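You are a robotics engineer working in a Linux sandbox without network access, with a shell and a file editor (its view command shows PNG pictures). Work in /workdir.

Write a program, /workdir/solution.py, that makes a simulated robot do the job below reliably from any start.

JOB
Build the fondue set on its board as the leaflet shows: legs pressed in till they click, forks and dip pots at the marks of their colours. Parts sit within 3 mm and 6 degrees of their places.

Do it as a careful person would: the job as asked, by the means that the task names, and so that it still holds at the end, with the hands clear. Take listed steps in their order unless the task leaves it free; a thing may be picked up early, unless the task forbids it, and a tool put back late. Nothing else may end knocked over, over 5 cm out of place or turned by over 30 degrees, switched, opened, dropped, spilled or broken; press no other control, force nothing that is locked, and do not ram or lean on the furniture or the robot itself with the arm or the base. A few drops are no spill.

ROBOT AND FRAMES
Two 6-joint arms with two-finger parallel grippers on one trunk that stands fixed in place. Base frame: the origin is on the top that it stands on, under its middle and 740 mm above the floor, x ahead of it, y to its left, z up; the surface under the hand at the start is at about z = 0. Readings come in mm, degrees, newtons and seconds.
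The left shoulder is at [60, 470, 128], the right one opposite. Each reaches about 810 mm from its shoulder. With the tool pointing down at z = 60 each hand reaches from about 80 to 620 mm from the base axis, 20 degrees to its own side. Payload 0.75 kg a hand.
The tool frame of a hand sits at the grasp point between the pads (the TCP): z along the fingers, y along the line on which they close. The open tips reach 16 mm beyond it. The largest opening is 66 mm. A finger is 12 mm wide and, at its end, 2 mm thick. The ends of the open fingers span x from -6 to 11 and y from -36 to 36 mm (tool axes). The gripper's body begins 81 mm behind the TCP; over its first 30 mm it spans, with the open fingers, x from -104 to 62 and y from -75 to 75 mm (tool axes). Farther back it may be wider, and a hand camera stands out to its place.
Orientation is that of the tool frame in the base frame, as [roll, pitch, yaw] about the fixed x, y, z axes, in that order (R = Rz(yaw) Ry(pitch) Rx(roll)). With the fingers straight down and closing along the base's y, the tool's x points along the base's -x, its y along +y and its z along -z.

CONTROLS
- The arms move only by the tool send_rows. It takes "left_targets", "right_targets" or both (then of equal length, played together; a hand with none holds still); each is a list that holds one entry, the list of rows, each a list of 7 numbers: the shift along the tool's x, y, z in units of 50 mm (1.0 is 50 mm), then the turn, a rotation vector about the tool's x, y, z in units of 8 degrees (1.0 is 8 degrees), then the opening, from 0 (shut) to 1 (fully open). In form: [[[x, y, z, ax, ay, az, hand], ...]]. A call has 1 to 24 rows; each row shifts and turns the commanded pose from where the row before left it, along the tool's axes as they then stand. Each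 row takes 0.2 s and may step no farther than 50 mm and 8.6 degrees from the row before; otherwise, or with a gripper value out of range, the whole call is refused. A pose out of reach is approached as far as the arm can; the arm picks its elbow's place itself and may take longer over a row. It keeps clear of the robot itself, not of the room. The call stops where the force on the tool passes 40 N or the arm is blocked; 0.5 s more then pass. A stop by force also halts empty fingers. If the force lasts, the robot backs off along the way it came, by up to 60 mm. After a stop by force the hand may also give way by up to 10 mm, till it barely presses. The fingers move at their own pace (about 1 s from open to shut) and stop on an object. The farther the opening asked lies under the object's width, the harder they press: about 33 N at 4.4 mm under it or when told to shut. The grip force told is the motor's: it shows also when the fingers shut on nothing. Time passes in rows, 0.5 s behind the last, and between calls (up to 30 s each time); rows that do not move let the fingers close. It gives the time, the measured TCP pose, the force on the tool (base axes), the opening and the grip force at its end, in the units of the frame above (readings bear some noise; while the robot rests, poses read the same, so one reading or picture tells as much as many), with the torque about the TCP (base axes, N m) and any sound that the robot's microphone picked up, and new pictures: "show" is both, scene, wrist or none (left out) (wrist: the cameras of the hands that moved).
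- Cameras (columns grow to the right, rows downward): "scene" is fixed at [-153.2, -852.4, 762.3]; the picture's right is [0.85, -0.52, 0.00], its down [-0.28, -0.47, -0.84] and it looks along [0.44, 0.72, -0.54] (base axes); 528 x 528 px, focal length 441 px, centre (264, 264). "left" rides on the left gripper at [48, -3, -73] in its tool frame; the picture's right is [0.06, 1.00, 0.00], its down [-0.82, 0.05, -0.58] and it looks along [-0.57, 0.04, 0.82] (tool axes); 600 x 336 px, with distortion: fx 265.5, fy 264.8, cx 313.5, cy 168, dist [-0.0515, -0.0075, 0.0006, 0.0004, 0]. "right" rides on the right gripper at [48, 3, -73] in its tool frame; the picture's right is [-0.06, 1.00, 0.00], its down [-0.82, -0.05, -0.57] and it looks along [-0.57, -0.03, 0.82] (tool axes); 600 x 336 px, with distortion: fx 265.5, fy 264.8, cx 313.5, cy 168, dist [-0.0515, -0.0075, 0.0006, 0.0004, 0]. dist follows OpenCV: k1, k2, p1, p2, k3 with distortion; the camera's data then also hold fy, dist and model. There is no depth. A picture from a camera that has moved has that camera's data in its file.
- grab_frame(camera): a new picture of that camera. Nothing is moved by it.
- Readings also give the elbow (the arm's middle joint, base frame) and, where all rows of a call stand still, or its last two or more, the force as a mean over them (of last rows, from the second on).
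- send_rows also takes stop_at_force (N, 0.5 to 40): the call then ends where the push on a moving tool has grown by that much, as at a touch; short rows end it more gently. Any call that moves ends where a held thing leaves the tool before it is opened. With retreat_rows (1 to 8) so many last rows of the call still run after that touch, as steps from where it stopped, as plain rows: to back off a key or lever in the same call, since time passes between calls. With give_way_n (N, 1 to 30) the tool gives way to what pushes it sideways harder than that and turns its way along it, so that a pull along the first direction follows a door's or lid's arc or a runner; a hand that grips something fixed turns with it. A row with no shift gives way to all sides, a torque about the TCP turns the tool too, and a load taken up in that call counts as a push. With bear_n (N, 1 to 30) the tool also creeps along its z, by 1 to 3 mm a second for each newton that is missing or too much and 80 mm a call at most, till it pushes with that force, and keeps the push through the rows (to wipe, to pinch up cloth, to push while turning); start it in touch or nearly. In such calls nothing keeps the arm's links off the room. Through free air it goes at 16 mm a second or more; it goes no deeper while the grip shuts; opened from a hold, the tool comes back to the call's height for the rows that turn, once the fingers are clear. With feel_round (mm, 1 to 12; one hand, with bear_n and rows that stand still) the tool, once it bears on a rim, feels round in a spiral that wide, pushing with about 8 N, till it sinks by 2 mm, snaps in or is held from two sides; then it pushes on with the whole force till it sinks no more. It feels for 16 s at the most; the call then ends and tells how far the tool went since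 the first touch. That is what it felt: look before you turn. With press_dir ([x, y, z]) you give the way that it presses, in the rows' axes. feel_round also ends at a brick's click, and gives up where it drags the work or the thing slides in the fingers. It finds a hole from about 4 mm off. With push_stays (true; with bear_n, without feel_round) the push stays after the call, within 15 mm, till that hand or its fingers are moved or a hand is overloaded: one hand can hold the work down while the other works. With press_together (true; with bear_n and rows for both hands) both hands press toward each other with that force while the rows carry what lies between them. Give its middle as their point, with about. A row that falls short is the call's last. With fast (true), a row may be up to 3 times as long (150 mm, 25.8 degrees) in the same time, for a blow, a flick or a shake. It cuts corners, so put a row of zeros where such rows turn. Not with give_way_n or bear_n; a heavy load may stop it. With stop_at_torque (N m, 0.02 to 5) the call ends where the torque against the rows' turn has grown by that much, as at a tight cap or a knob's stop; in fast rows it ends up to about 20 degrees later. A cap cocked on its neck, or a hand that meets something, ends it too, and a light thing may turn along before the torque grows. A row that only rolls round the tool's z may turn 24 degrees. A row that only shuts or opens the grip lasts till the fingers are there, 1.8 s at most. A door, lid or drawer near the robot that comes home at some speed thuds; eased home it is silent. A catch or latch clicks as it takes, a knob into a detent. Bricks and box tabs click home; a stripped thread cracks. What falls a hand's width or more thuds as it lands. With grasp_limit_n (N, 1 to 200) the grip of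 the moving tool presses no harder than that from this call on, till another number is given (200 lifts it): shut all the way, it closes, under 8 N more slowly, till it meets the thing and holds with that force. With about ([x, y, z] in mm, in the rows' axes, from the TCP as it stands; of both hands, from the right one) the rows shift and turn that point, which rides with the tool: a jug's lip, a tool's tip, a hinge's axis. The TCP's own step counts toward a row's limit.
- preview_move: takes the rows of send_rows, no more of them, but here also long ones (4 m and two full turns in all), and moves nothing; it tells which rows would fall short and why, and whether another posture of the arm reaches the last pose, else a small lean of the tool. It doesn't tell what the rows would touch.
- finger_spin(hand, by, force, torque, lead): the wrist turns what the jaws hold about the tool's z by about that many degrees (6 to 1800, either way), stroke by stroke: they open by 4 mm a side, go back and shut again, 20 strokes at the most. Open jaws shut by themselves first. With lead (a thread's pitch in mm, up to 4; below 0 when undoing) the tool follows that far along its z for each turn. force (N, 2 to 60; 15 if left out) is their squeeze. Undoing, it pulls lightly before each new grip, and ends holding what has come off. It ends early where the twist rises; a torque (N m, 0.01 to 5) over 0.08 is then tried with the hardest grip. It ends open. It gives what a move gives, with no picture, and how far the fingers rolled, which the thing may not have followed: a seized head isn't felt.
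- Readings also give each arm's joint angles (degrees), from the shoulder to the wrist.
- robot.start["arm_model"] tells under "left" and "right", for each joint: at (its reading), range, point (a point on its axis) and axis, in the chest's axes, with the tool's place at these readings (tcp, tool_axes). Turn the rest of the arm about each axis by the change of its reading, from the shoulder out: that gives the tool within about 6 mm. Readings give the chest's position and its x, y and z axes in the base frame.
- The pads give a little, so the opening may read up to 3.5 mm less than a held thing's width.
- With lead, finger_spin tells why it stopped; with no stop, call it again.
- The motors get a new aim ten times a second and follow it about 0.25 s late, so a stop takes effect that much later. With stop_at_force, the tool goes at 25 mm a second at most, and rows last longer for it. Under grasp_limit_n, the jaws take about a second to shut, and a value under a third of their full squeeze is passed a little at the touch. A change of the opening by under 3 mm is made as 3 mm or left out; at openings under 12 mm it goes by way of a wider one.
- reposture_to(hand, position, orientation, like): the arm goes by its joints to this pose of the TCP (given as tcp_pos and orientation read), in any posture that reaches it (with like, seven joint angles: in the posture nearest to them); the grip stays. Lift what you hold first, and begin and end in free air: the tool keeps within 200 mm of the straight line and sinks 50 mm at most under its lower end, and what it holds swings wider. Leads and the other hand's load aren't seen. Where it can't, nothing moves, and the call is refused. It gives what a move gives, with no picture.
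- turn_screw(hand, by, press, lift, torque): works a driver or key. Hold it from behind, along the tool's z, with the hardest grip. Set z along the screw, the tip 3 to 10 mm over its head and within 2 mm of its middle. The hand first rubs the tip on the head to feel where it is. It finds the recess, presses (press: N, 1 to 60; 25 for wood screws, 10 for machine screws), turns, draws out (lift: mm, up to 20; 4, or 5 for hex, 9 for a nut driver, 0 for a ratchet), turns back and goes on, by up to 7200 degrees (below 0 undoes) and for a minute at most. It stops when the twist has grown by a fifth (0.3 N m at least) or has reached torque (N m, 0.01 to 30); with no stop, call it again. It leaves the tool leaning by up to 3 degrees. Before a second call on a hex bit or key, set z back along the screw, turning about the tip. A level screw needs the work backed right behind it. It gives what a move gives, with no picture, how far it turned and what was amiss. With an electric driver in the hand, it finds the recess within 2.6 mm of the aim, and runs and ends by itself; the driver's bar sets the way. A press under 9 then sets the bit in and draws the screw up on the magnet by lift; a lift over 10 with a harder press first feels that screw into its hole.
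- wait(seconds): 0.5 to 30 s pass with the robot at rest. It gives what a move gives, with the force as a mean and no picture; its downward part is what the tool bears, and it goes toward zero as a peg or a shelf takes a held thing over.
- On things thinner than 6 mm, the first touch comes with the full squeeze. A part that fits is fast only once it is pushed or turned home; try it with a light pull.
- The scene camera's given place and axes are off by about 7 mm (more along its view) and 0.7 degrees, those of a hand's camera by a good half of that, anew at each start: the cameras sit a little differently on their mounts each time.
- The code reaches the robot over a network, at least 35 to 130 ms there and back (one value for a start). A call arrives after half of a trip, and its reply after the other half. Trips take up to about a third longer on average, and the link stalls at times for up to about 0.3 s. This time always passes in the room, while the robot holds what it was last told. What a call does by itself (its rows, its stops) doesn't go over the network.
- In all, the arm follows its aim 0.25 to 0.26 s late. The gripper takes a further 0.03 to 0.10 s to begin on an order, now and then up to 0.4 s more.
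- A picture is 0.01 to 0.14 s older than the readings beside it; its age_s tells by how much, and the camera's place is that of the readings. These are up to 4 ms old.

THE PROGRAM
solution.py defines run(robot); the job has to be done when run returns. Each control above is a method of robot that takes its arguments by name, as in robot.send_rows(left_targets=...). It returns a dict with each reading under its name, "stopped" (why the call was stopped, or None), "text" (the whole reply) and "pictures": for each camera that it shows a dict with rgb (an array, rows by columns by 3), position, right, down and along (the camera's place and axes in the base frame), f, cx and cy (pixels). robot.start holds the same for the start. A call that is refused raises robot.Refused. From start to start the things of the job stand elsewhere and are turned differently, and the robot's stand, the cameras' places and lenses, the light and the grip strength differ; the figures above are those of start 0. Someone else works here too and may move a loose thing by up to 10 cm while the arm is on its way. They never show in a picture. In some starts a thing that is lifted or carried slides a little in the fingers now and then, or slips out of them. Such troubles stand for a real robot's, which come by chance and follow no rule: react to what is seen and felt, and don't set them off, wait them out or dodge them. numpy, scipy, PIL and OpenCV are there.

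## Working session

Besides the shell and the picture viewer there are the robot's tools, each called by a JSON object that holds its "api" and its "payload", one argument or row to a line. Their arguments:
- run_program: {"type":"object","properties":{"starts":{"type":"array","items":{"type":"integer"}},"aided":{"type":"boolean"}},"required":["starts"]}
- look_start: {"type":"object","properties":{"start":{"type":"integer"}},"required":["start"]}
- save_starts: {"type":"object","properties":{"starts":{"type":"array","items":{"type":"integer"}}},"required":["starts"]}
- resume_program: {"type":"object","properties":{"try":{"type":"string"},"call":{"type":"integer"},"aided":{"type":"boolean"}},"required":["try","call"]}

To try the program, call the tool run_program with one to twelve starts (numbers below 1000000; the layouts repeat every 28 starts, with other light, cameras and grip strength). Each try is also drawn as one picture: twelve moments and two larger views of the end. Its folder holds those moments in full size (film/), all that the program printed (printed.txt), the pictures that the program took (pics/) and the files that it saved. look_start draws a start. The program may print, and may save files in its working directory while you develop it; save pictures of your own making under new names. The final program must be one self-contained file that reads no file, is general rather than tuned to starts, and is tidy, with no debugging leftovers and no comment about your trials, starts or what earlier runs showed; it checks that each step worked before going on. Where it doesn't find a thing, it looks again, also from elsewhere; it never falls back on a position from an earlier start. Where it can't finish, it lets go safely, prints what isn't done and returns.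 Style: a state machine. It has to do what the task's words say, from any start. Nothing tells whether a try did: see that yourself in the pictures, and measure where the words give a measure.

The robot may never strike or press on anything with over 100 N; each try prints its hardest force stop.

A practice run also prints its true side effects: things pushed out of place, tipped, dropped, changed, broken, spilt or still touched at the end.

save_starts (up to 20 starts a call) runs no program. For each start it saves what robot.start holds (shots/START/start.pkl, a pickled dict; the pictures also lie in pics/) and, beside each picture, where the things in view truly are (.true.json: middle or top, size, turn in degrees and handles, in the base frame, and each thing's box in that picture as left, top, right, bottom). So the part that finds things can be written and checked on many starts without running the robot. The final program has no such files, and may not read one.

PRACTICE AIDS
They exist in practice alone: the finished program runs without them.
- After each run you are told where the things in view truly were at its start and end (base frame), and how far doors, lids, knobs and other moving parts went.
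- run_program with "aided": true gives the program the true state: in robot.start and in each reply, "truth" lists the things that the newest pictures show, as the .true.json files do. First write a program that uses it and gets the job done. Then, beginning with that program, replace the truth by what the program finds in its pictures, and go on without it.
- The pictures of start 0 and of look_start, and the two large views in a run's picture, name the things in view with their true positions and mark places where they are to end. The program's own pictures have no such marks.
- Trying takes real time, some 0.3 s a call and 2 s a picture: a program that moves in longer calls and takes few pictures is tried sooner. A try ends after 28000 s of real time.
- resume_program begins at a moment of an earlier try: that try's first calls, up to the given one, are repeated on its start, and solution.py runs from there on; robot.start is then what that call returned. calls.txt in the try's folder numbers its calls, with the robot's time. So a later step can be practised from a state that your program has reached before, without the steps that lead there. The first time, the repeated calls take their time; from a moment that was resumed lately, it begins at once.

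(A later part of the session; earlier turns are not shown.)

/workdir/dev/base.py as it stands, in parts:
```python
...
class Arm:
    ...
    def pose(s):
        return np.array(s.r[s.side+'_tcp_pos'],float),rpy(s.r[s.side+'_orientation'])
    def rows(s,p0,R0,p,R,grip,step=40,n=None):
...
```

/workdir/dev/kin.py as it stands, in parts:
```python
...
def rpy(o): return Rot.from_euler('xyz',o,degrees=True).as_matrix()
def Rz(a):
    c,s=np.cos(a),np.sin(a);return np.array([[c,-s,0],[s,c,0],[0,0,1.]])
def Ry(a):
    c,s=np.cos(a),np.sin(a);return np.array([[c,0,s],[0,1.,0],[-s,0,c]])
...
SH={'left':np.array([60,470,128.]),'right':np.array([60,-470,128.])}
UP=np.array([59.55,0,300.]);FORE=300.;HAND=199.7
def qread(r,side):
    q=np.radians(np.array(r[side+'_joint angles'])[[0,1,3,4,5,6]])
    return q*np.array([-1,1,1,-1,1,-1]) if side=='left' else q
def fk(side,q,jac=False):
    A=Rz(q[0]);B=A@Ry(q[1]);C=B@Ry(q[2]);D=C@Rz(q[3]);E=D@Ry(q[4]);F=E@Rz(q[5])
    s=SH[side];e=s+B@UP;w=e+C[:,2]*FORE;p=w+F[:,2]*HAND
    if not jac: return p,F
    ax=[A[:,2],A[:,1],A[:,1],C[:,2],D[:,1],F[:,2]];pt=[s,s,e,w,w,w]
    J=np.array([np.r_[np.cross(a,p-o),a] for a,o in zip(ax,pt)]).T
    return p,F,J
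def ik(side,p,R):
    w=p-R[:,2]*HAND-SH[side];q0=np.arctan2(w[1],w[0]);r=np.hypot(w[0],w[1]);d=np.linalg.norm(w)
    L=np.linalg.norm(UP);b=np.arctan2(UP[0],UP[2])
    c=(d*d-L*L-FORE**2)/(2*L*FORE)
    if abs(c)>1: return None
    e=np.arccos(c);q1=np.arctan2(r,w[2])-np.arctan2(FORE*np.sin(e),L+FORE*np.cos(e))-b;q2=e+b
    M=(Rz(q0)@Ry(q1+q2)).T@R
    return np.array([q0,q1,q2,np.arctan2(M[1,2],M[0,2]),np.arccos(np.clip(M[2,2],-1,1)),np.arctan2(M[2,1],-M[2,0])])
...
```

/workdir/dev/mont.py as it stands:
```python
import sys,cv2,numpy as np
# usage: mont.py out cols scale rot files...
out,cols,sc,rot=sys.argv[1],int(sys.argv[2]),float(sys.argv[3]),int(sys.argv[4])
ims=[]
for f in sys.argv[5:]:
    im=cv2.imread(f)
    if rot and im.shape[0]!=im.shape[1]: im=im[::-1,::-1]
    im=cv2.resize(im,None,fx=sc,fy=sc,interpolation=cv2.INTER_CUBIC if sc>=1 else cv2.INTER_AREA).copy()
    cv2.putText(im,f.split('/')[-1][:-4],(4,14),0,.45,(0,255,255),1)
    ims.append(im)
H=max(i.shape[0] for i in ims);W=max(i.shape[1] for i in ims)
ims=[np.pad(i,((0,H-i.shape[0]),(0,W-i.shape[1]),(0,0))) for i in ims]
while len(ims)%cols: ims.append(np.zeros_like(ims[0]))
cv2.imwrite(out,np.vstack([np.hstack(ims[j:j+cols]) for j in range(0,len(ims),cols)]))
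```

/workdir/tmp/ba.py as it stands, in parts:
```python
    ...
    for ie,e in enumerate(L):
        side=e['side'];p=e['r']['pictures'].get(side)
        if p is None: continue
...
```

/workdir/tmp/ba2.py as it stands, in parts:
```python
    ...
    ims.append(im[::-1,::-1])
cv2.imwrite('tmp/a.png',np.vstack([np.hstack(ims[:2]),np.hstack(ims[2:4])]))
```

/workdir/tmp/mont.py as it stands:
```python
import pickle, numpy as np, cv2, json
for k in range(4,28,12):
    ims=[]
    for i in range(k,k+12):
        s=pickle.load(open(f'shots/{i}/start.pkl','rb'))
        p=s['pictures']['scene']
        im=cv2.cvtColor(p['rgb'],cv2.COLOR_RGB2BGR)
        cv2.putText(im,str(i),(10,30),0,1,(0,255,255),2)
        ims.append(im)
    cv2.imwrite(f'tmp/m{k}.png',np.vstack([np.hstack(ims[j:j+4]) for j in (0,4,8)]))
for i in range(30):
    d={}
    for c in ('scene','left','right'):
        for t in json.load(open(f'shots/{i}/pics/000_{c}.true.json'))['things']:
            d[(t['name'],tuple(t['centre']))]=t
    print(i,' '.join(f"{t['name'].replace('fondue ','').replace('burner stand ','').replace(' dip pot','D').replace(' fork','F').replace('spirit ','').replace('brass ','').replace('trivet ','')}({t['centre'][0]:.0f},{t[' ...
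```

{"api": "run_program", "payload": {
  "starts": [0],
  "aided": true
}}

```text
start 0: the program ran to its end; ended at 578 s after 277 calls; force stops 0; side effects: none; picture: runs/006_start0/film.png
truly, at the start (base frame, mm): red fondue fork middle [304.0, 581.0, 106.0], turned -70.0 degrees; yellow fondue fork middle [338.0, 636.0, 106.0], turned -70.0 degrees; green fondue fork middle [351.0, 598.0, 106.0], turned -70.0 degrees; blue fondue fork middle [244.0, 602.0, 106.0], turned -70.0 degrees; white fondue fork middle [257.0, 564.0, 106.0], turned -70.0 degrees; purple fondue fork middle [291.0, 619.0, 106.0], turned -70.0 degrees; trivet ring middle [233.0, 382.0, 21.0], turned -90.0 degrees; spirit burner middle [73.0, 134.0, 18.0], turned 108.0 degrees; brass snuffer middle [454.0, 390.0, 12.0], turned -90.0 degrees; fondue pot middle [259.0, -430.0, 32.0], turned 173.0 degrees; fondue pot lid middle [588.0, -366.0, 20.0], turned 120.0 degrees; green dip pot middle [457.0, -236.0, 19.0], turned -179.0 degrees; yellow dip pot middle [67.0, -268.0, 19.0], turned 101.0 degrees; blue dip pot middle [340.0, -208.0, 19.0], turned -62.0 degrees; burner stand leg middle [263.0, 519.0, 53.0], turned -70.0 degrees; burner stand leg middle [319.0, 540.0, 53.0], turned -70.0 degrees
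truly, at the end (base frame, mm): red fondue fork middle [304.0, 581.0, 106.0], turned -70.0 degrees; yellow fondue fork middle [338.0, 636.0, 106.0], turned -70.0 degrees; green fondue fork middle [351.0, 598.0, 106.0], turned -70.0 degrees; blue fondue fork middle [244.0, 602.0, 106.0], turned -70.0 degrees; white fondue fork middle [257.0, 564.0, 106.0], turned -70.0 degrees; purple fondue fork middle [291.0, 619.0, 106.0], turned -70.0 degrees; trivet ring middle [233.0, 382.0, 21.0], turned -90.0 degrees; spirit burner middle [73.0, 134.0, 18.0], turned 108.0 degrees; fondue pot middle [259.0, -430.0, 32.0], turned 173.0 degrees; fondue pot lid middle [588.0, -366.0, 20.0], turned 120.0 degrees; green dip pot middle [457.0, -236.0, 19.0], turned -179.0 degrees; yellow dip pot middle [67.0, -268.0, 19.0], turned 101.0 degrees; blue dip pot middle [340.0, -208.0, 19.0], turned -62.0 degrees; burner stand leg middle [263.0, 519.0, 53.0], turned -70.0 degrees; burner stand leg middle [319.0, 540.0, 53.0], turned -70.0 degrees; burner stand leg middle [376.0, 560.0, 53.0], turned -70.0 degrees
```

```bash
cd /workdir; cat > tmp/t.py <<'E'
import sys;sys.path.insert(0,'dev')
from kin import *
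import pickle,cv2
np.set_printoptions(precision=2,suppress=True,linewidth=200)
L=pickle.load(open('runs/006_start0/log.pkl','rb'))
im=np.full((600,1800,3),255,np.uint8)
for row,side in enumerate(('left','right')):
    S=[e for e in L if e['side']==side and isinstance(e.get('tag'),str) and e['tag']=='stair']
    def qq(e): return np.degrees(ik(side,e['cp'],e['cR'])),np.degrees(ik(side,np.array(e['r'][side+'_tcp_pos']),rpy(e['r'][side+'_orientation'])))
    C,M=np.array([qq(e) for e in S]).transpose(1,0,2);c0=C[25];print(c0)
    for j in range(6):
        s=130/abs(C[:,j]-c0[j]).max()*.85
        P=np.c_[150+300*j+(C[:,j]-c0[j])*s,150+300*row-(M[:,j]-c0[j])*s].astype(np.int32)
        cv2.polylines(im,[P],False,(0,0,200),1)
        for p in P: cv2.circle(im,tuple(p),2,(0,0,0),-1)
        cv2.line(im,(20+300*j,280+300*row),(280+300*j,20+300*row),(200,200,200))
        cv2.putText(im,f'J{j+1} +-{abs(C[:,j]-c0[j]).max():.2f}',(300*j+5,300*row+15),0,.5,(0,0,0))
    for e in L:
        if e['side']==side and isinstance(e.get('tag'),str) and e['tag']=='dither':
            c,m=qq(e);print(side,c-c0,m-c,np.array(e['r'][side+'_tcp_pos'])-e['cp'],e['r'][side+'_force'])
cv2.imwrite('tmp/a.png',im)
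for i,e in enumerate(L):
    p=e['r']['pictures'].get(e['side'])
    if p is not None: cv2.imwrite(f'tmp/c{i:03d}.png',p['rgb'][...,::-1]);print(i,end=' ')
E
python3 tmp/t.py
```

```text
[-14.53 -14.5   95.62  -0.    98.89   5.47]
left [0. 0. 0. 0. 0. 0.] [ 0.04  0.9   0.39  0.23 -0.01  0.07] [ 1.5  0.6 -6.4] [4.0, -0.4, 0.5]
left [0.12 0.45 0.3  0.15 0.15 0.15] [ 0.2   0.64  0.22 -0.17 -0.05  0.47] [ 1.28  0.1  -4.27] [2.8, -2.1, 4.4]
left [0. 0. 0. 0. 0. 0.] [ 0.03  0.72  0.32  0.2  -0.06  0.36] [ 1.4  0.5 -5.2] [3.3, 0.1, 1.7]
left [-0.04 -0.15 -0.1  -0.05 -0.05 -0.05] [ 0.01  0.83  0.23  0.11 -0.16 -0.07] [ 2.15 -0.13 -5.25] [6.7, -2.9, 5.3]
left [-0.08 -0.3  -0.2  -0.1  -0.1  -0.1 ] [ 0.19  0.8   0.4   0.05 -0.1   0.01] [ 1.61  0.73 -6.  ] [-0.2, -1.3, -3.1]
left [0.04 0.15 0.1  0.05 0.05 0.05] [ 0.23  0.54  0.22 -0.15 -0.04  0.1 ] [ 1.05  0.33 -3.75] [0.8, -1.5, 1.8]
[61.93 32.51 63.1   0.   84.39  1.93]
right [0. 0. 0. 0. 0. 0.] [ 0.17  1.51  0.31  0.06 -0.02 -0.03] [ -2.3  -0.6 -15. ] [0.9, 0.7, -0.8]
right [0.12 0.45 0.3  0.15 0.15 0.15] [ 0.22  1.14  0.05 -0.07  0.21 -0.02] [ -2.15  -0.34 -10.35] [0.6, 2.4, 0.6]
right [0. 0. 0. 0. 0. 0.] [ 0.23  1.55 -0.02 -0.04  0.27  0.13] [ -2.3  -0.2 -13.7] [0.0, 2.3, -0.3]
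right [-0.04 -0.15 -0.1  -0.05 -0.05 -0.05] [ 0.14  1.55  0.03 -0.11  0.03 -0.03] [ -1.05  -0.07 -13.96] [4.9, 9.3, 2.7]
right [-0.08 -0.3  -0.2  -0.1  -0.1  -0.1 ] [ 0.26  1.73  0.07 -0.06  0.21 -0.01] [ -2.49  -0.24 -15.72] [-2.4, -5.1, -3.9]
right [0.04 0.15 0.1  0.05 0.05 0.05] [ 0.22  1.19 -0.03 -0.19  0.25  0.02] [ -1.65  -0.32 -10.35] [0.2, 0.6, -0.7]
2 5 6 7 10 13 14 17 20 23 26 29 32 35 36 37 38 41 44 47 50 53 56 59 62 65 68 137 138 139 140 141 142 143 144 147 150 153 156 159 162 165 168 171 174 177 247 248 249 250 251 
```

View /workdir/tmp/a.png

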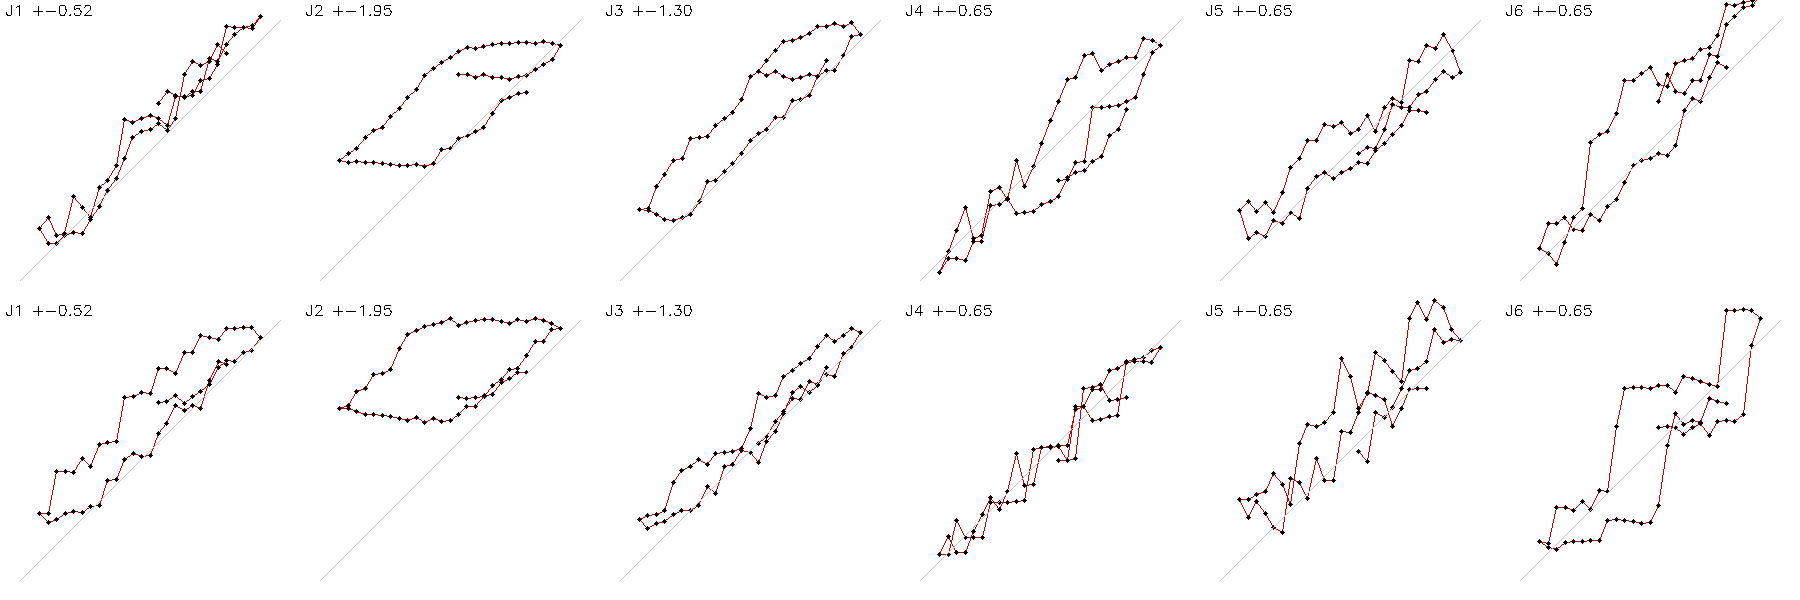

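```bash
cd /workdir; python3 dev/mont.py tmp/a.png 3 1.1 1 $(for i in 020 023 026 029 032 035 036 037 041 044 047 053 056 062 065; do echo tmp/c$i.png; done)
```

```text
(no output)
```

View /workdir/tmp/a.png

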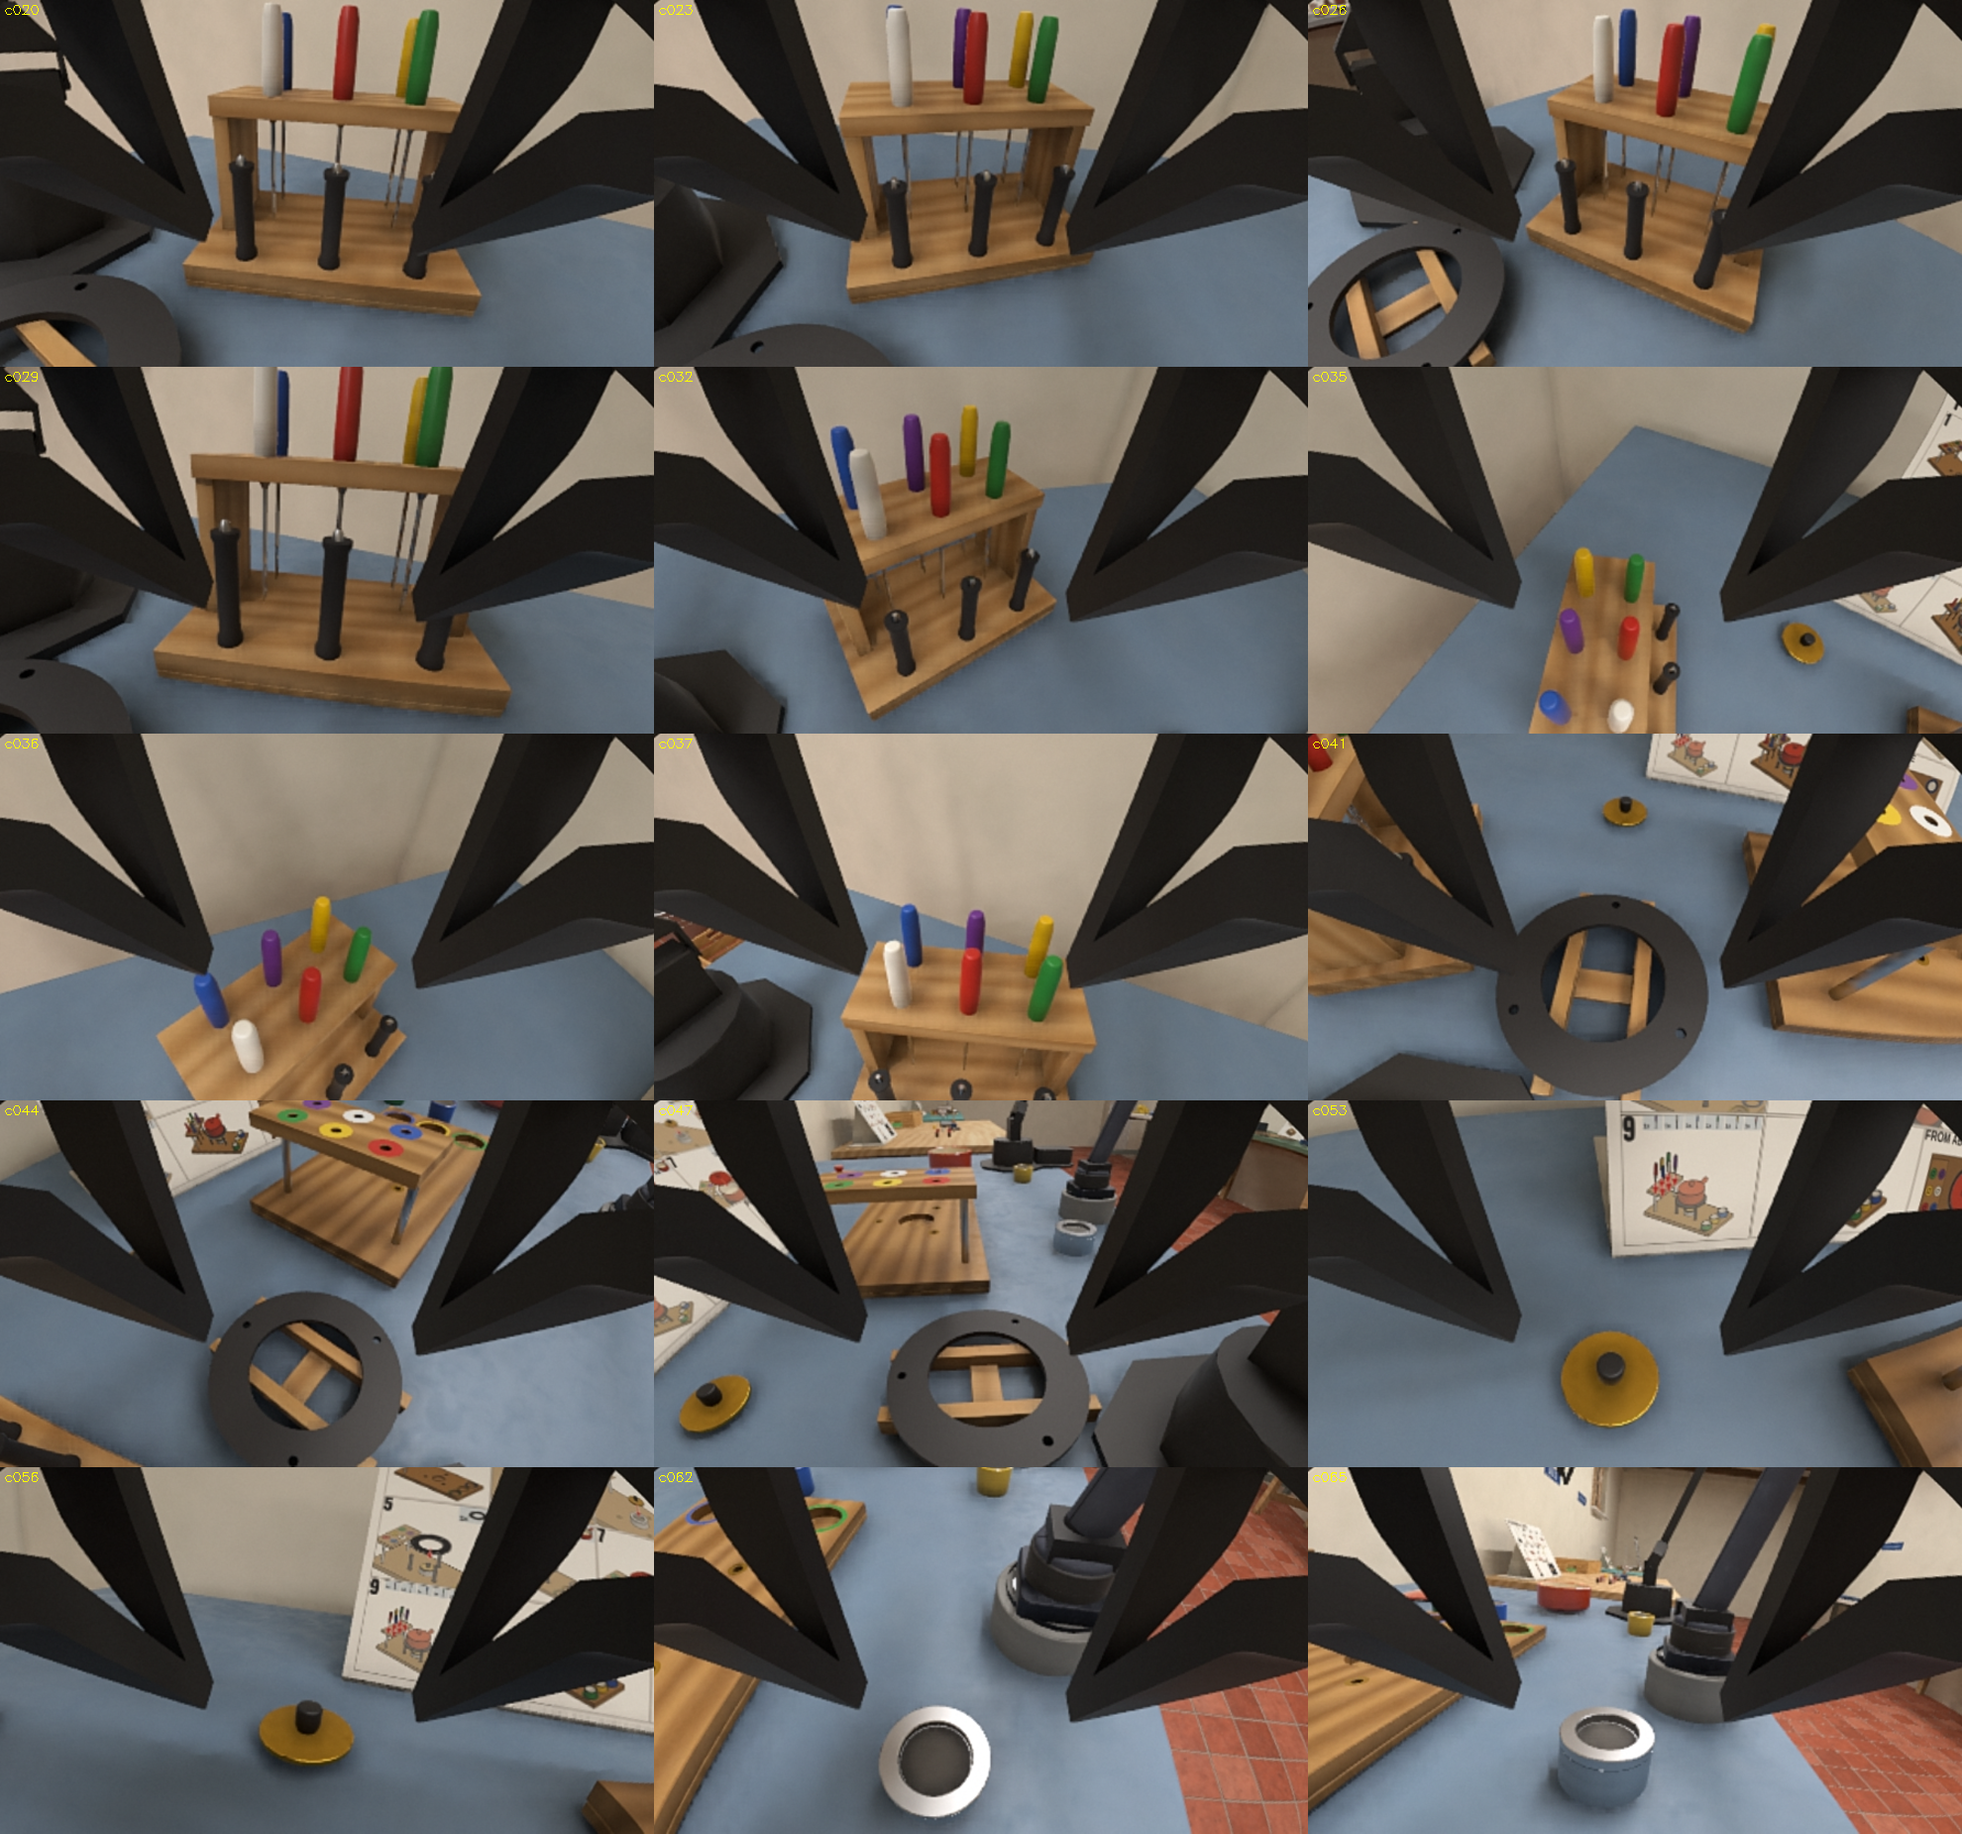

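```bash
cd /workdir; python3 dev/mont.py tmp/a.png 3 1.0 1 $(for i in 143 147 150 153 156 159 165 168 174 247 249 251; do echo tmp/c$i.png; done)
```

```text
(no output)
```

View /workdir/tmp/a.png

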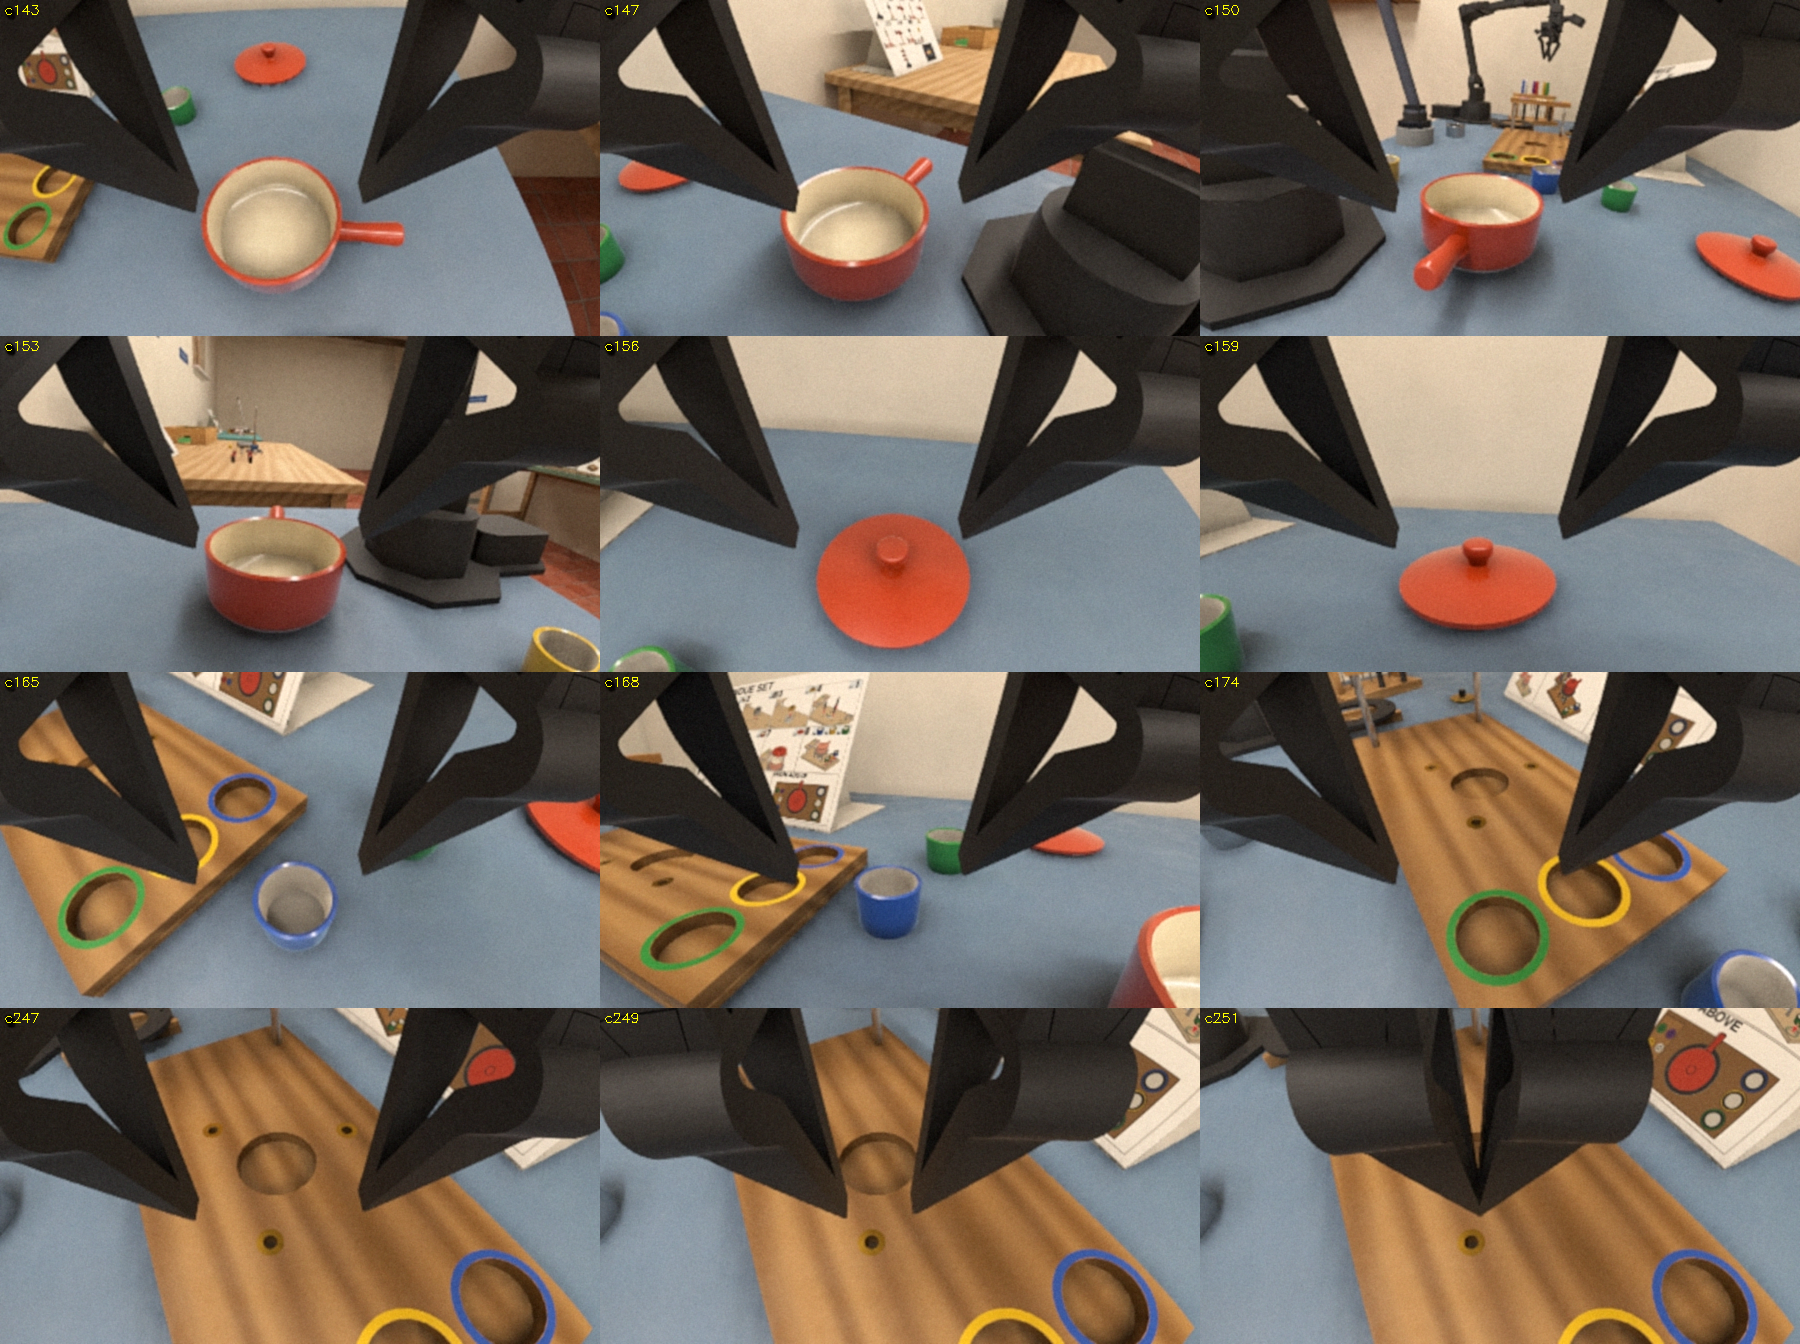

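```bash
cd /workdir
cat > tmp/ba5.py <<'E'
import sys;sys.path.insert(0,'dev')
from v0 import *
import pickle
np.set_printoptions(precision=2,suppress=True,linewidth=200)
G=pickle.load(open('tmp/good.pkl','rb'))
def rv(x): return Rot.from_rotvec(x).as_matrix()
im=np.full((1200,1500,3),255,np.uint8);row=0
for run in ('005_start3','005_start10','005_start23'):
  L=pickle.load(open(f'runs/{run}/log.pkl','rb'))
  for side in ('left','right'):
    A=[a for a in G if a['run']==run and a['side']==side]
    P=[(np.array(a['r'][side+'_tcp_pos']),rpy(a['r'][side+'_orientation'])) for a in A]
    mp=np.mean([p[1].T@(a['t0']-p[0]) for a,p in zip(A,P)],0);mR=Rot.from_matrix([a['R0']@p[1] for a,p in zip(A,P)]).mean().as_matrix()
    for mode in ('tcp','cam','joint'):
      if mode=='tcp': Q=[ik(side,*p) for p in P]
      elif mode=='cam': Q=[ik(side,a['t0']-a['R0'].T@mR@mp,a['R0'].T@mR) for a in A]
      else: Q=[qread(a['r'],side) for a in A]
      def res(x,full=False):
        out=[]
        for a,q in zip(A,Q):
            p,R=fk(side,q+np.r_[0,x[10:15]]);c=p+R@(mp+x[4:7]);Rc=rv(x[7:10])@mR@R.T
            B=Rz(x[3]);c=B.T@(c-x[:3]);Rc=Rc@B
            w=Rot.from_matrix(a['R'].T@Rc).as_rotvec();e=np.r_[a['t']-c,w]
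            _,_,J=fk(side,q,True);J[:3]+=np.cross(J[3:].T,R@mp).T
            S=J@np.diag(np.radians([.04,.04,.04,.15,.08,.08])**2)@J.T
            M=np.zeros((6,6));M[:3,3:]=np.eye(3);M[3:,:3]=-a['R'].T;S+=M@a['cov']@M.T
            out+=list(np.degrees(np.linalg.solve(J,e))) if full else list(np.linalg.solve(np.linalg.cholesky(S),e))
        return np.array(out) if full else np.r_[out,x[4:7]/5,x[7:10]/.007]
      s=least_squares(res,np.r_[300,0,6,np.zeros(12)],loss='soft_l1');r=res(s.x,True).reshape(-1,6)
      print(run,side,mode,round(s.cost,1),'board',s.x[:3],'mount',s.x[4:7],np.degrees(s.x[7:10]),'dq',np.degrees(s.x[10:]),'res',r.std(0),np.sqrt(np.diag(np.linalg.inv(s.jac.T@s.jac)))[[2,4,5,6]])
      if mode=='cam':
        for a,q,rr in zip(A,Q,r):
            p,R,J=fk(side,q,True);com=p-R[:,2]*120-R[:,0]*10;w=p-R[:,2]*HAND
            for j in (3,4,5):
                tq=np.cross(com-w,[0,0,-1])@J[3:,j]
                cv2.circle(im,(int(125+(j-3)*250+tq*2),int(100+200*row-rr[j]*200)),3,(0,0,200),-1)
                e=np.degrees(ik(side,L[a['ie']]['cp'],L[a['ie']]['cR'])-ik(side,L[a['ie']-1]['cp'],L[a['ie']-1]['cR']))[j]
                cv2.circle(im,(int(875+(j-3)*250+np.clip(e*5,-100,100)),int(100+200*row-rr[j]*200)),3,(200,0,0),-1)
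    row+=1
for i in range(6): cv2.line(im,(0,100+200*i),(1500,100+200*i),(200,200,200));cv2.line(im,(125+250*i,0),(125+250*i,1200),(200,200,200))
cv2.imwrite('tmp/a.png',cv2.resize(im,None,fx=.75,fy=.75,interpolation=cv2.INTER_AREA))
E
python3 tmp/ba5.py
```

```text
005_start3 left tcp 47.2 board [324.43  56.68   7.81] mount [-4.95 -0.24  1.66] [ 0.07 -0.35 -0.22] dq [0.1  0.06 2.89 0.73 2.63] res [0.08 0.15 0.33 0.11 0.19 0.11] [0.75 0.18 0.45 0.52]
005_start3 left cam 38.0 board [323.78  56.41   7.38] mount [-4.91 -0.72  2.06] [ 0.04 -0.34 -0.22] dq [0.14 0.02 2.86 0.68 2.64] res [0.07 0.15 0.32 0.09 0.18 0.09] [0.7  0.17 0.45 0.5 ]
005_start3 left joint 48.3 board [324.37  56.57   7.94] mount [-5.13 -0.24  1.89] [ 0.1  -0.36 -0.22] dq [ 0.1  -0.01  2.86  0.77  2.58] res [0.07 0.12 0.29 0.1  0.17 0.09] [0.73 0.17 0.45 0.52]
005_start3 right tcp 16.5 board [313.23  55.23   7.95] mount [-1.79  3.83 -5.37] [ 0.41 -0.12 -0.06] dq [-0.15 -0.31  2.19  0.55  0.07] res [0.07 0.12 0.27 0.08 0.18 0.11] [1.35 0.23 0.45 0.95]
005_start3 right cam 15.9 board [313.4   55.02   6.92] mount [-1.55  3.61 -4.52] [ 0.42 -0.13 -0.07] dq [-0.1  -0.37  2.16  0.59  0.03] res [0.08 0.12 0.27 0.09 0.19 0.12] [1.34 0.22 0.45 0.94]
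005_start3 right joint 21.6 board [313.21  55.4    7.9 ] mount [-1.73  3.72 -4.99] [ 0.46 -0.13 -0.07] dq [-0.09 -0.44  2.2   0.62  0.07] res [0.08 0.11 0.29 0.09 0.2  0.13] [1.37 0.23 0.45 0.95]
005_start10 left tcp 54.5 board [332.59 -40.61   9.28] mount [ 3.61 -3.17 -4.91] [ 0.15 -0.37 -0.25] dq [-0.07  0.05  3.71 -0.76  3.16] res [0.07 0.15 0.33 0.1  0.23 0.1 ] [0.7  0.22 0.53 0.49]
005_start10 left cam 56.7 board [332.8  -41.36   8.22] mount [ 3.27 -2.94 -4.12] [ 0.14 -0.38 -0.25] dq [-0.03  0.08  3.68 -0.8   3.19] res [0.07 0.16 0.36 0.09 0.24 0.1 ] [0.72 0.22 0.54 0.51]
005_start10 left joint 58.4 board [332.79 -40.86   8.7 ] mount [ 3.54 -3.25 -4.6 ] [ 0.19 -0.37 -0.25] dq [-0.    0.04  3.72 -0.78  3.1 ] res [0.08 0.14 0.33 0.1  0.23 0.1 ] [0.7  0.22 0.54 0.45]
005_start10 right tcp 13.5 board [322.23 -50.59   9.75] mount [ 1.67 -1.41 -1.99] [-0.32 -0.14 -0.11] dq [-0.15 -0.17 -0.15 -0.61  2.22] res [0.07 0.07 0.11 0.06 0.09 0.08] [1.07 0.22 0.44 0.61]
005_start10 right cam 10.2 board [322.77 -50.16   8.5 ] mount [ 1.37 -1.63 -1.06] [-0.29 -0.13 -0.1 ] dq [-0.13 -0.11 -0.15 -0.65  2.24] res [0.07 0.07 0.12 0.07 0.09 0.1 ] [0.98 0.21 0.43 0.57]
005_start10 right joint 20.9 board [322.47 -50.39   9.2 ] mount [ 1.7  -1.53 -1.7 ] [-0.28 -0.16 -0.12] dq [-0.11 -0.15 -0.18 -0.67  2.27] res [0.08 0.07 0.11 0.06 0.08 0.08] [1.04 0.24 0.45 0.61]
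005_start23 left tcp 75.4 board [338.    60.28   6.98] mount [ 2.64 -0.63 -7.86] [-0.08 -0.3  -0.2 ] dq [ 0.32  0.04  4.18 -2.55  0.8 ] res [0.14 0.15 0.31 0.15 0.26 0.14] [0.81 0.21 0.51 0.57]
005_start23 left cam 72.2 board [337.67  59.49   6.75] mount [ 2.22 -0.85 -7.36] [-0.14 -0.3  -0.19] dq [ 0.28  0.05  4.13 -2.56  0.81] res [0.15 0.13 0.3  0.15 0.24 0.14] [0.8  0.22 0.5  0.54]
005_start23 left joint 74.4 board [337.79  60.39   7.38] mount [ 2.56 -0.71 -8.08] [-0.06 -0.31 -0.2 ] dq [ 0.31  0.02  4.17 -2.51  0.78] res [0.14 0.14 0.3  0.16 0.26 0.15] [0.81 0.23 0.5  0.55]
005_start23 right tcp 10.7 board [314.3   50.8    8.21] mount [ 0.87  3.   -1.99] [ 0.01 -0.02  0.  ] dq [ 0.19 -0.38  0.33  1.77 -0.63] res [0.06 0.11 0.2  0.08 0.15 0.1 ] [1.63 0.19 0.42 0.94]
005_start23 right cam 7.5 board [314.8   50.65   7.64] mount [ 0.83  2.77 -1.47] [ 0.07 -0.02 -0.  ] dq [ 0.22 -0.41  0.29  1.87 -0.62] res [0.05 0.11 0.2  0.07 0.15 0.07] [1.57 0.18 0.41 0.91]
005_start23 right joint 16.2 board [314.37  50.87   8.44] mount [ 0.78  3.11 -1.97] [ 0.07 -0.01  0.01] dq [ 0.21 -0.46  0.35  1.83 -0.53] res [0.07 0.12 0.22 0.06 0.15 0.09] [1.64 0.2  0.42 0.97]
```

View /workdir/tmp/a.png

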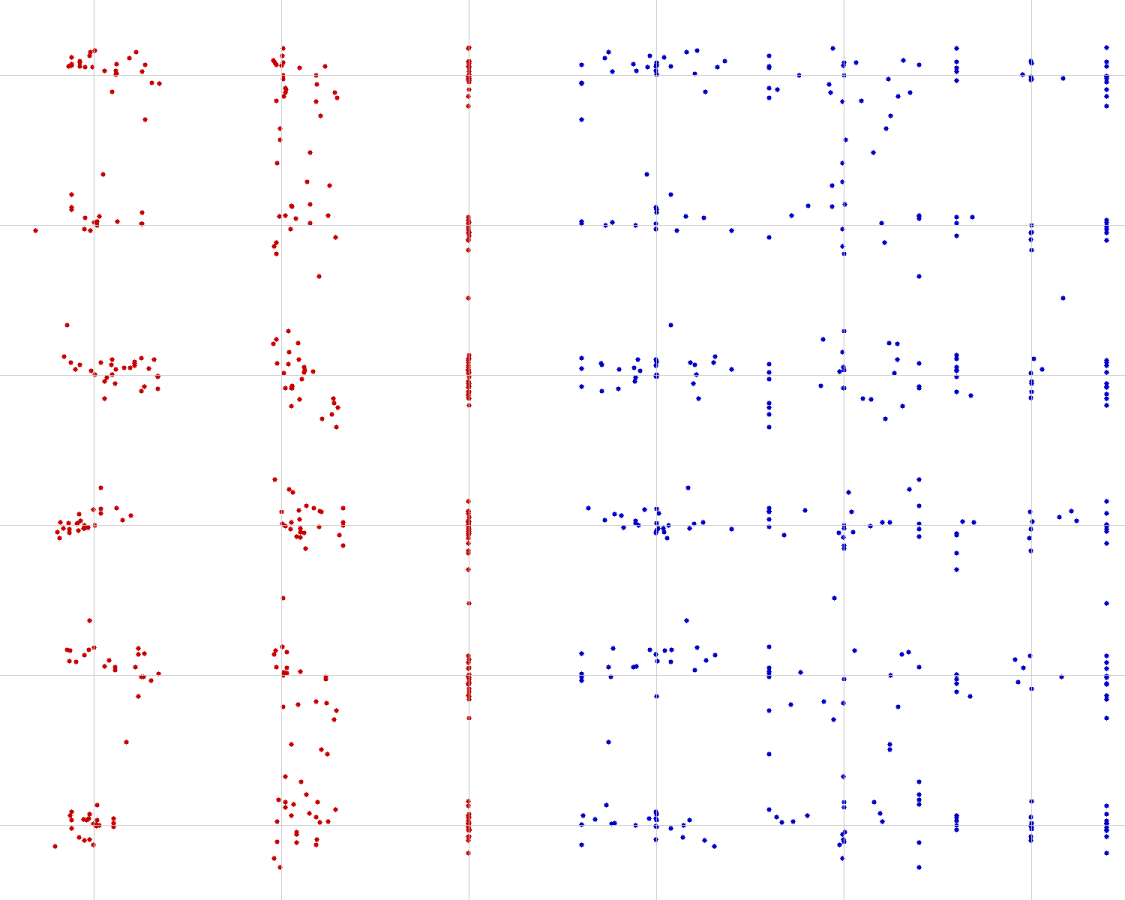

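```bash
cd /workdir; cat > tmp/ba6.py <<'E'
import sys;sys.path.insert(0,'dev')
from v0 import *
import pickle
np.set_printoptions(precision=2,suppress=True,linewidth=200)
G=pickle.load(open('tmp/good.pkl','rb'))
def rv(x): return Rot.from_rotvec(x).as_matrix()
names=[f'{n}{k}' for n in 'OABCDE' for k in ('tx','ty','tz','rx','ry','rz')]+[f'gain{j}' for j in range(6)]+[f'grav{j}' for j in range(1,5)]+['sin%d'%j for j in range(6)]+['cos%d'%j for j in range(6)]+['scale']
def fk2(side,q,y):
    p0,R0,J=fk(side,q,True);q=q+y[36:42]*q*.01+y[46:52]*np.sin(q)*.01+y[52:58]*np.cos(q)*.01
    com=p0-R0[:,2]*120
    q=q+np.r_[0,y[42:46]*[(J[:3,j]+np.cross(J[3:,j],com-p0))[2]*-1e-4 for j in range(1,5)],0]
    p=SH[side].copy();R=np.eye(3)
    for i,(off,M) in enumerate((((0,0,0),Rz(q[0])),((0,0,0),Ry(q[1])),(UP,Ry(q[2])),((0,0,FORE),Rz(q[3])),((0,0,0),Ry(q[4])),((0,0,HAND),Rz(q[5])))):
        p=p+R@(off+y[6*i:6*i+3]);R=R@rv(y[6*i+3:6*i+6]*.01)@M
    return p,R
tab=[];val=[]
for run in ('005_start3','005_start10','005_start23'):
  for side in ('left','right'):
    A=[a for a in G if a['run']==run and a['side']==side]
    P=[(np.array(a['r'][side+'_tcp_pos']),rpy(a['r'][side+'_orientation'])) for a in A]
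    mp=np.mean([p[1].T@(a['t0']-p[0]) for a,p in zip(A,P)],0);mR=Rot.from_matrix([a['R0']@p[1] for a,p in zip(A,P)]).mean().as_matrix()
    Q=[ik(side,a['t0']-a['R0'].T@mR@mp,a['R0'].T@mR) for a in A];Ws=[]
    for a,q in zip(A,Q):
            p,R,J=fk(side,q,True);J[:3]+=np.cross(J[3:].T,R@mp).T
            S=J@np.diag(np.radians([.04,.04,.04,.08,.08,.08])**2)@J.T
            M=np.zeros((6,6));M[:3,3:]=np.eye(3);M[3:,:3]=-a['R'].T;S+=M@a['cov']@M.T;Ws.append(np.linalg.inv(np.linalg.cholesky(S)))
    def res(x,y=np.zeros(59)):
        out=[]
        for a,q,Wt in zip(A,Q,Ws):
            p,R=fk2(side,q+np.r_[0,x[10:15]],y);c=p+R@(mp+x[4:7]);Rc=rv(x[7:10])@mR@R.T
            B=Rz(x[3]);c=B.T@(c-x[:3]);Rc=Rc@B
            out+=list(Wt@np.r_[a['t']*(1+y[58]*.01)-c,Rot.from_matrix(a['R'].T@Rc).as_rotvec()])
        return np.r_[out,x[4:7]/5,x[7:10]/.007]
    s=least_squares(res,np.r_[300,0,6,np.zeros(12)],x_scale='jac',loss='soft_l1',f_scale=2);r=res(s.x);w=1/np.sqrt(np.sqrt(1+(r/2)**2));Jx=np.array([(res(s.x+d)-r)/1e-5 for d in np.eye(15)*1e-5]).T*w[:,None]
    Jy=np.array([(res(s.x,d)-r)/.01 for d in np.eye(59)*.01]).T*w[:,None];r=r*w
    Jy-=Jx@np.linalg.lstsq(Jx,Jy,rcond=None)[0];n=(Jy**2).sum(0)+.1
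    tab.append((Jy.T@r)**2/n);val.append(-(Jy.T@r)/n);print(run,side,len(r),r@r,np.degrees(s.x[10:]))
tab=np.array(tab);val=np.array(val)
for k in np.argsort(-tab.sum(0))[:12]: print(names[k],tab[:,k].round(),val[:,k])
E
python3 tmp/ba6.py
```

```text
005_start3 left 156 87.1393209180184 [0.14 0.01 2.87 0.69 2.62]
005_start3 right 108 36.28843194982264 [-0.13 -0.34  2.16  0.59 -0.  ]
005_start10 left 180 128.31372820575015 [-0.02  0.07  3.69 -0.79  3.17]
005_start10 right 150 22.10985407664647 [-0.13 -0.12 -0.15 -0.65  2.26]
005_start23 left 138 164.6151565571684 [ 0.28  0.06  4.12 -2.58  0.82]
005_start23 right 144 16.515562354540492 [ 0.22 -0.41  0.29  1.87 -0.63]
Ory [26. 13. 25.  7. 81.  0.] [-0.47  0.51 -0.49  0.34 -1.08  0.08]
Orx [20.  8. 44.  1. 67.  0.] [ 0.43  0.56  0.83  0.16  0.99 -0.01]
Ety [ 6.  2. 18.  1. 25.  0.] [-0.67 -0.81 -1.38 -0.32 -1.57 -0.27]
Dty [ 6.  2. 18.  1. 25.  0.] [-0.67 -0.81 -1.38 -0.32 -1.57 -0.27]
Erx [ 3.  1. 12.  1. 17.  0.] [-0.16 -0.2  -0.3  -0.11 -0.4  -0.03]
gain2 [ 6.  0.  3.  1. 14.  0.] [-0.2   0.04 -0.14 -0.11 -0.37 -0.06]
cos2 [ 5.  0.  3.  1. 14.  0.] [ 0.19 -0.05  0.15  0.12  0.39  0.07]
Arx [ 2.  0. 11.  0.  9.  0.] [ 0.12 -0.03  0.38  0.02  0.32  0.12]
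Ery [ 4.  1. 12.  0.  2.  0.] [-0.49  0.35 -1.02  0.21 -0.36  0.29]
Etx [ 4.  1. 12.  0.  2.  0.] [ 0.96 -0.66  1.98 -0.4   0.7  -0.55]
scale [8. 3. 4. 0. 2. 0.] [ 0.28 -0.34  0.18 -0.    0.16  0.01]
sin2 [9. 0. 5. 1. 1. 0.] [-0.75 -0.02 -0.43  0.32 -0.38 -0.05]
```

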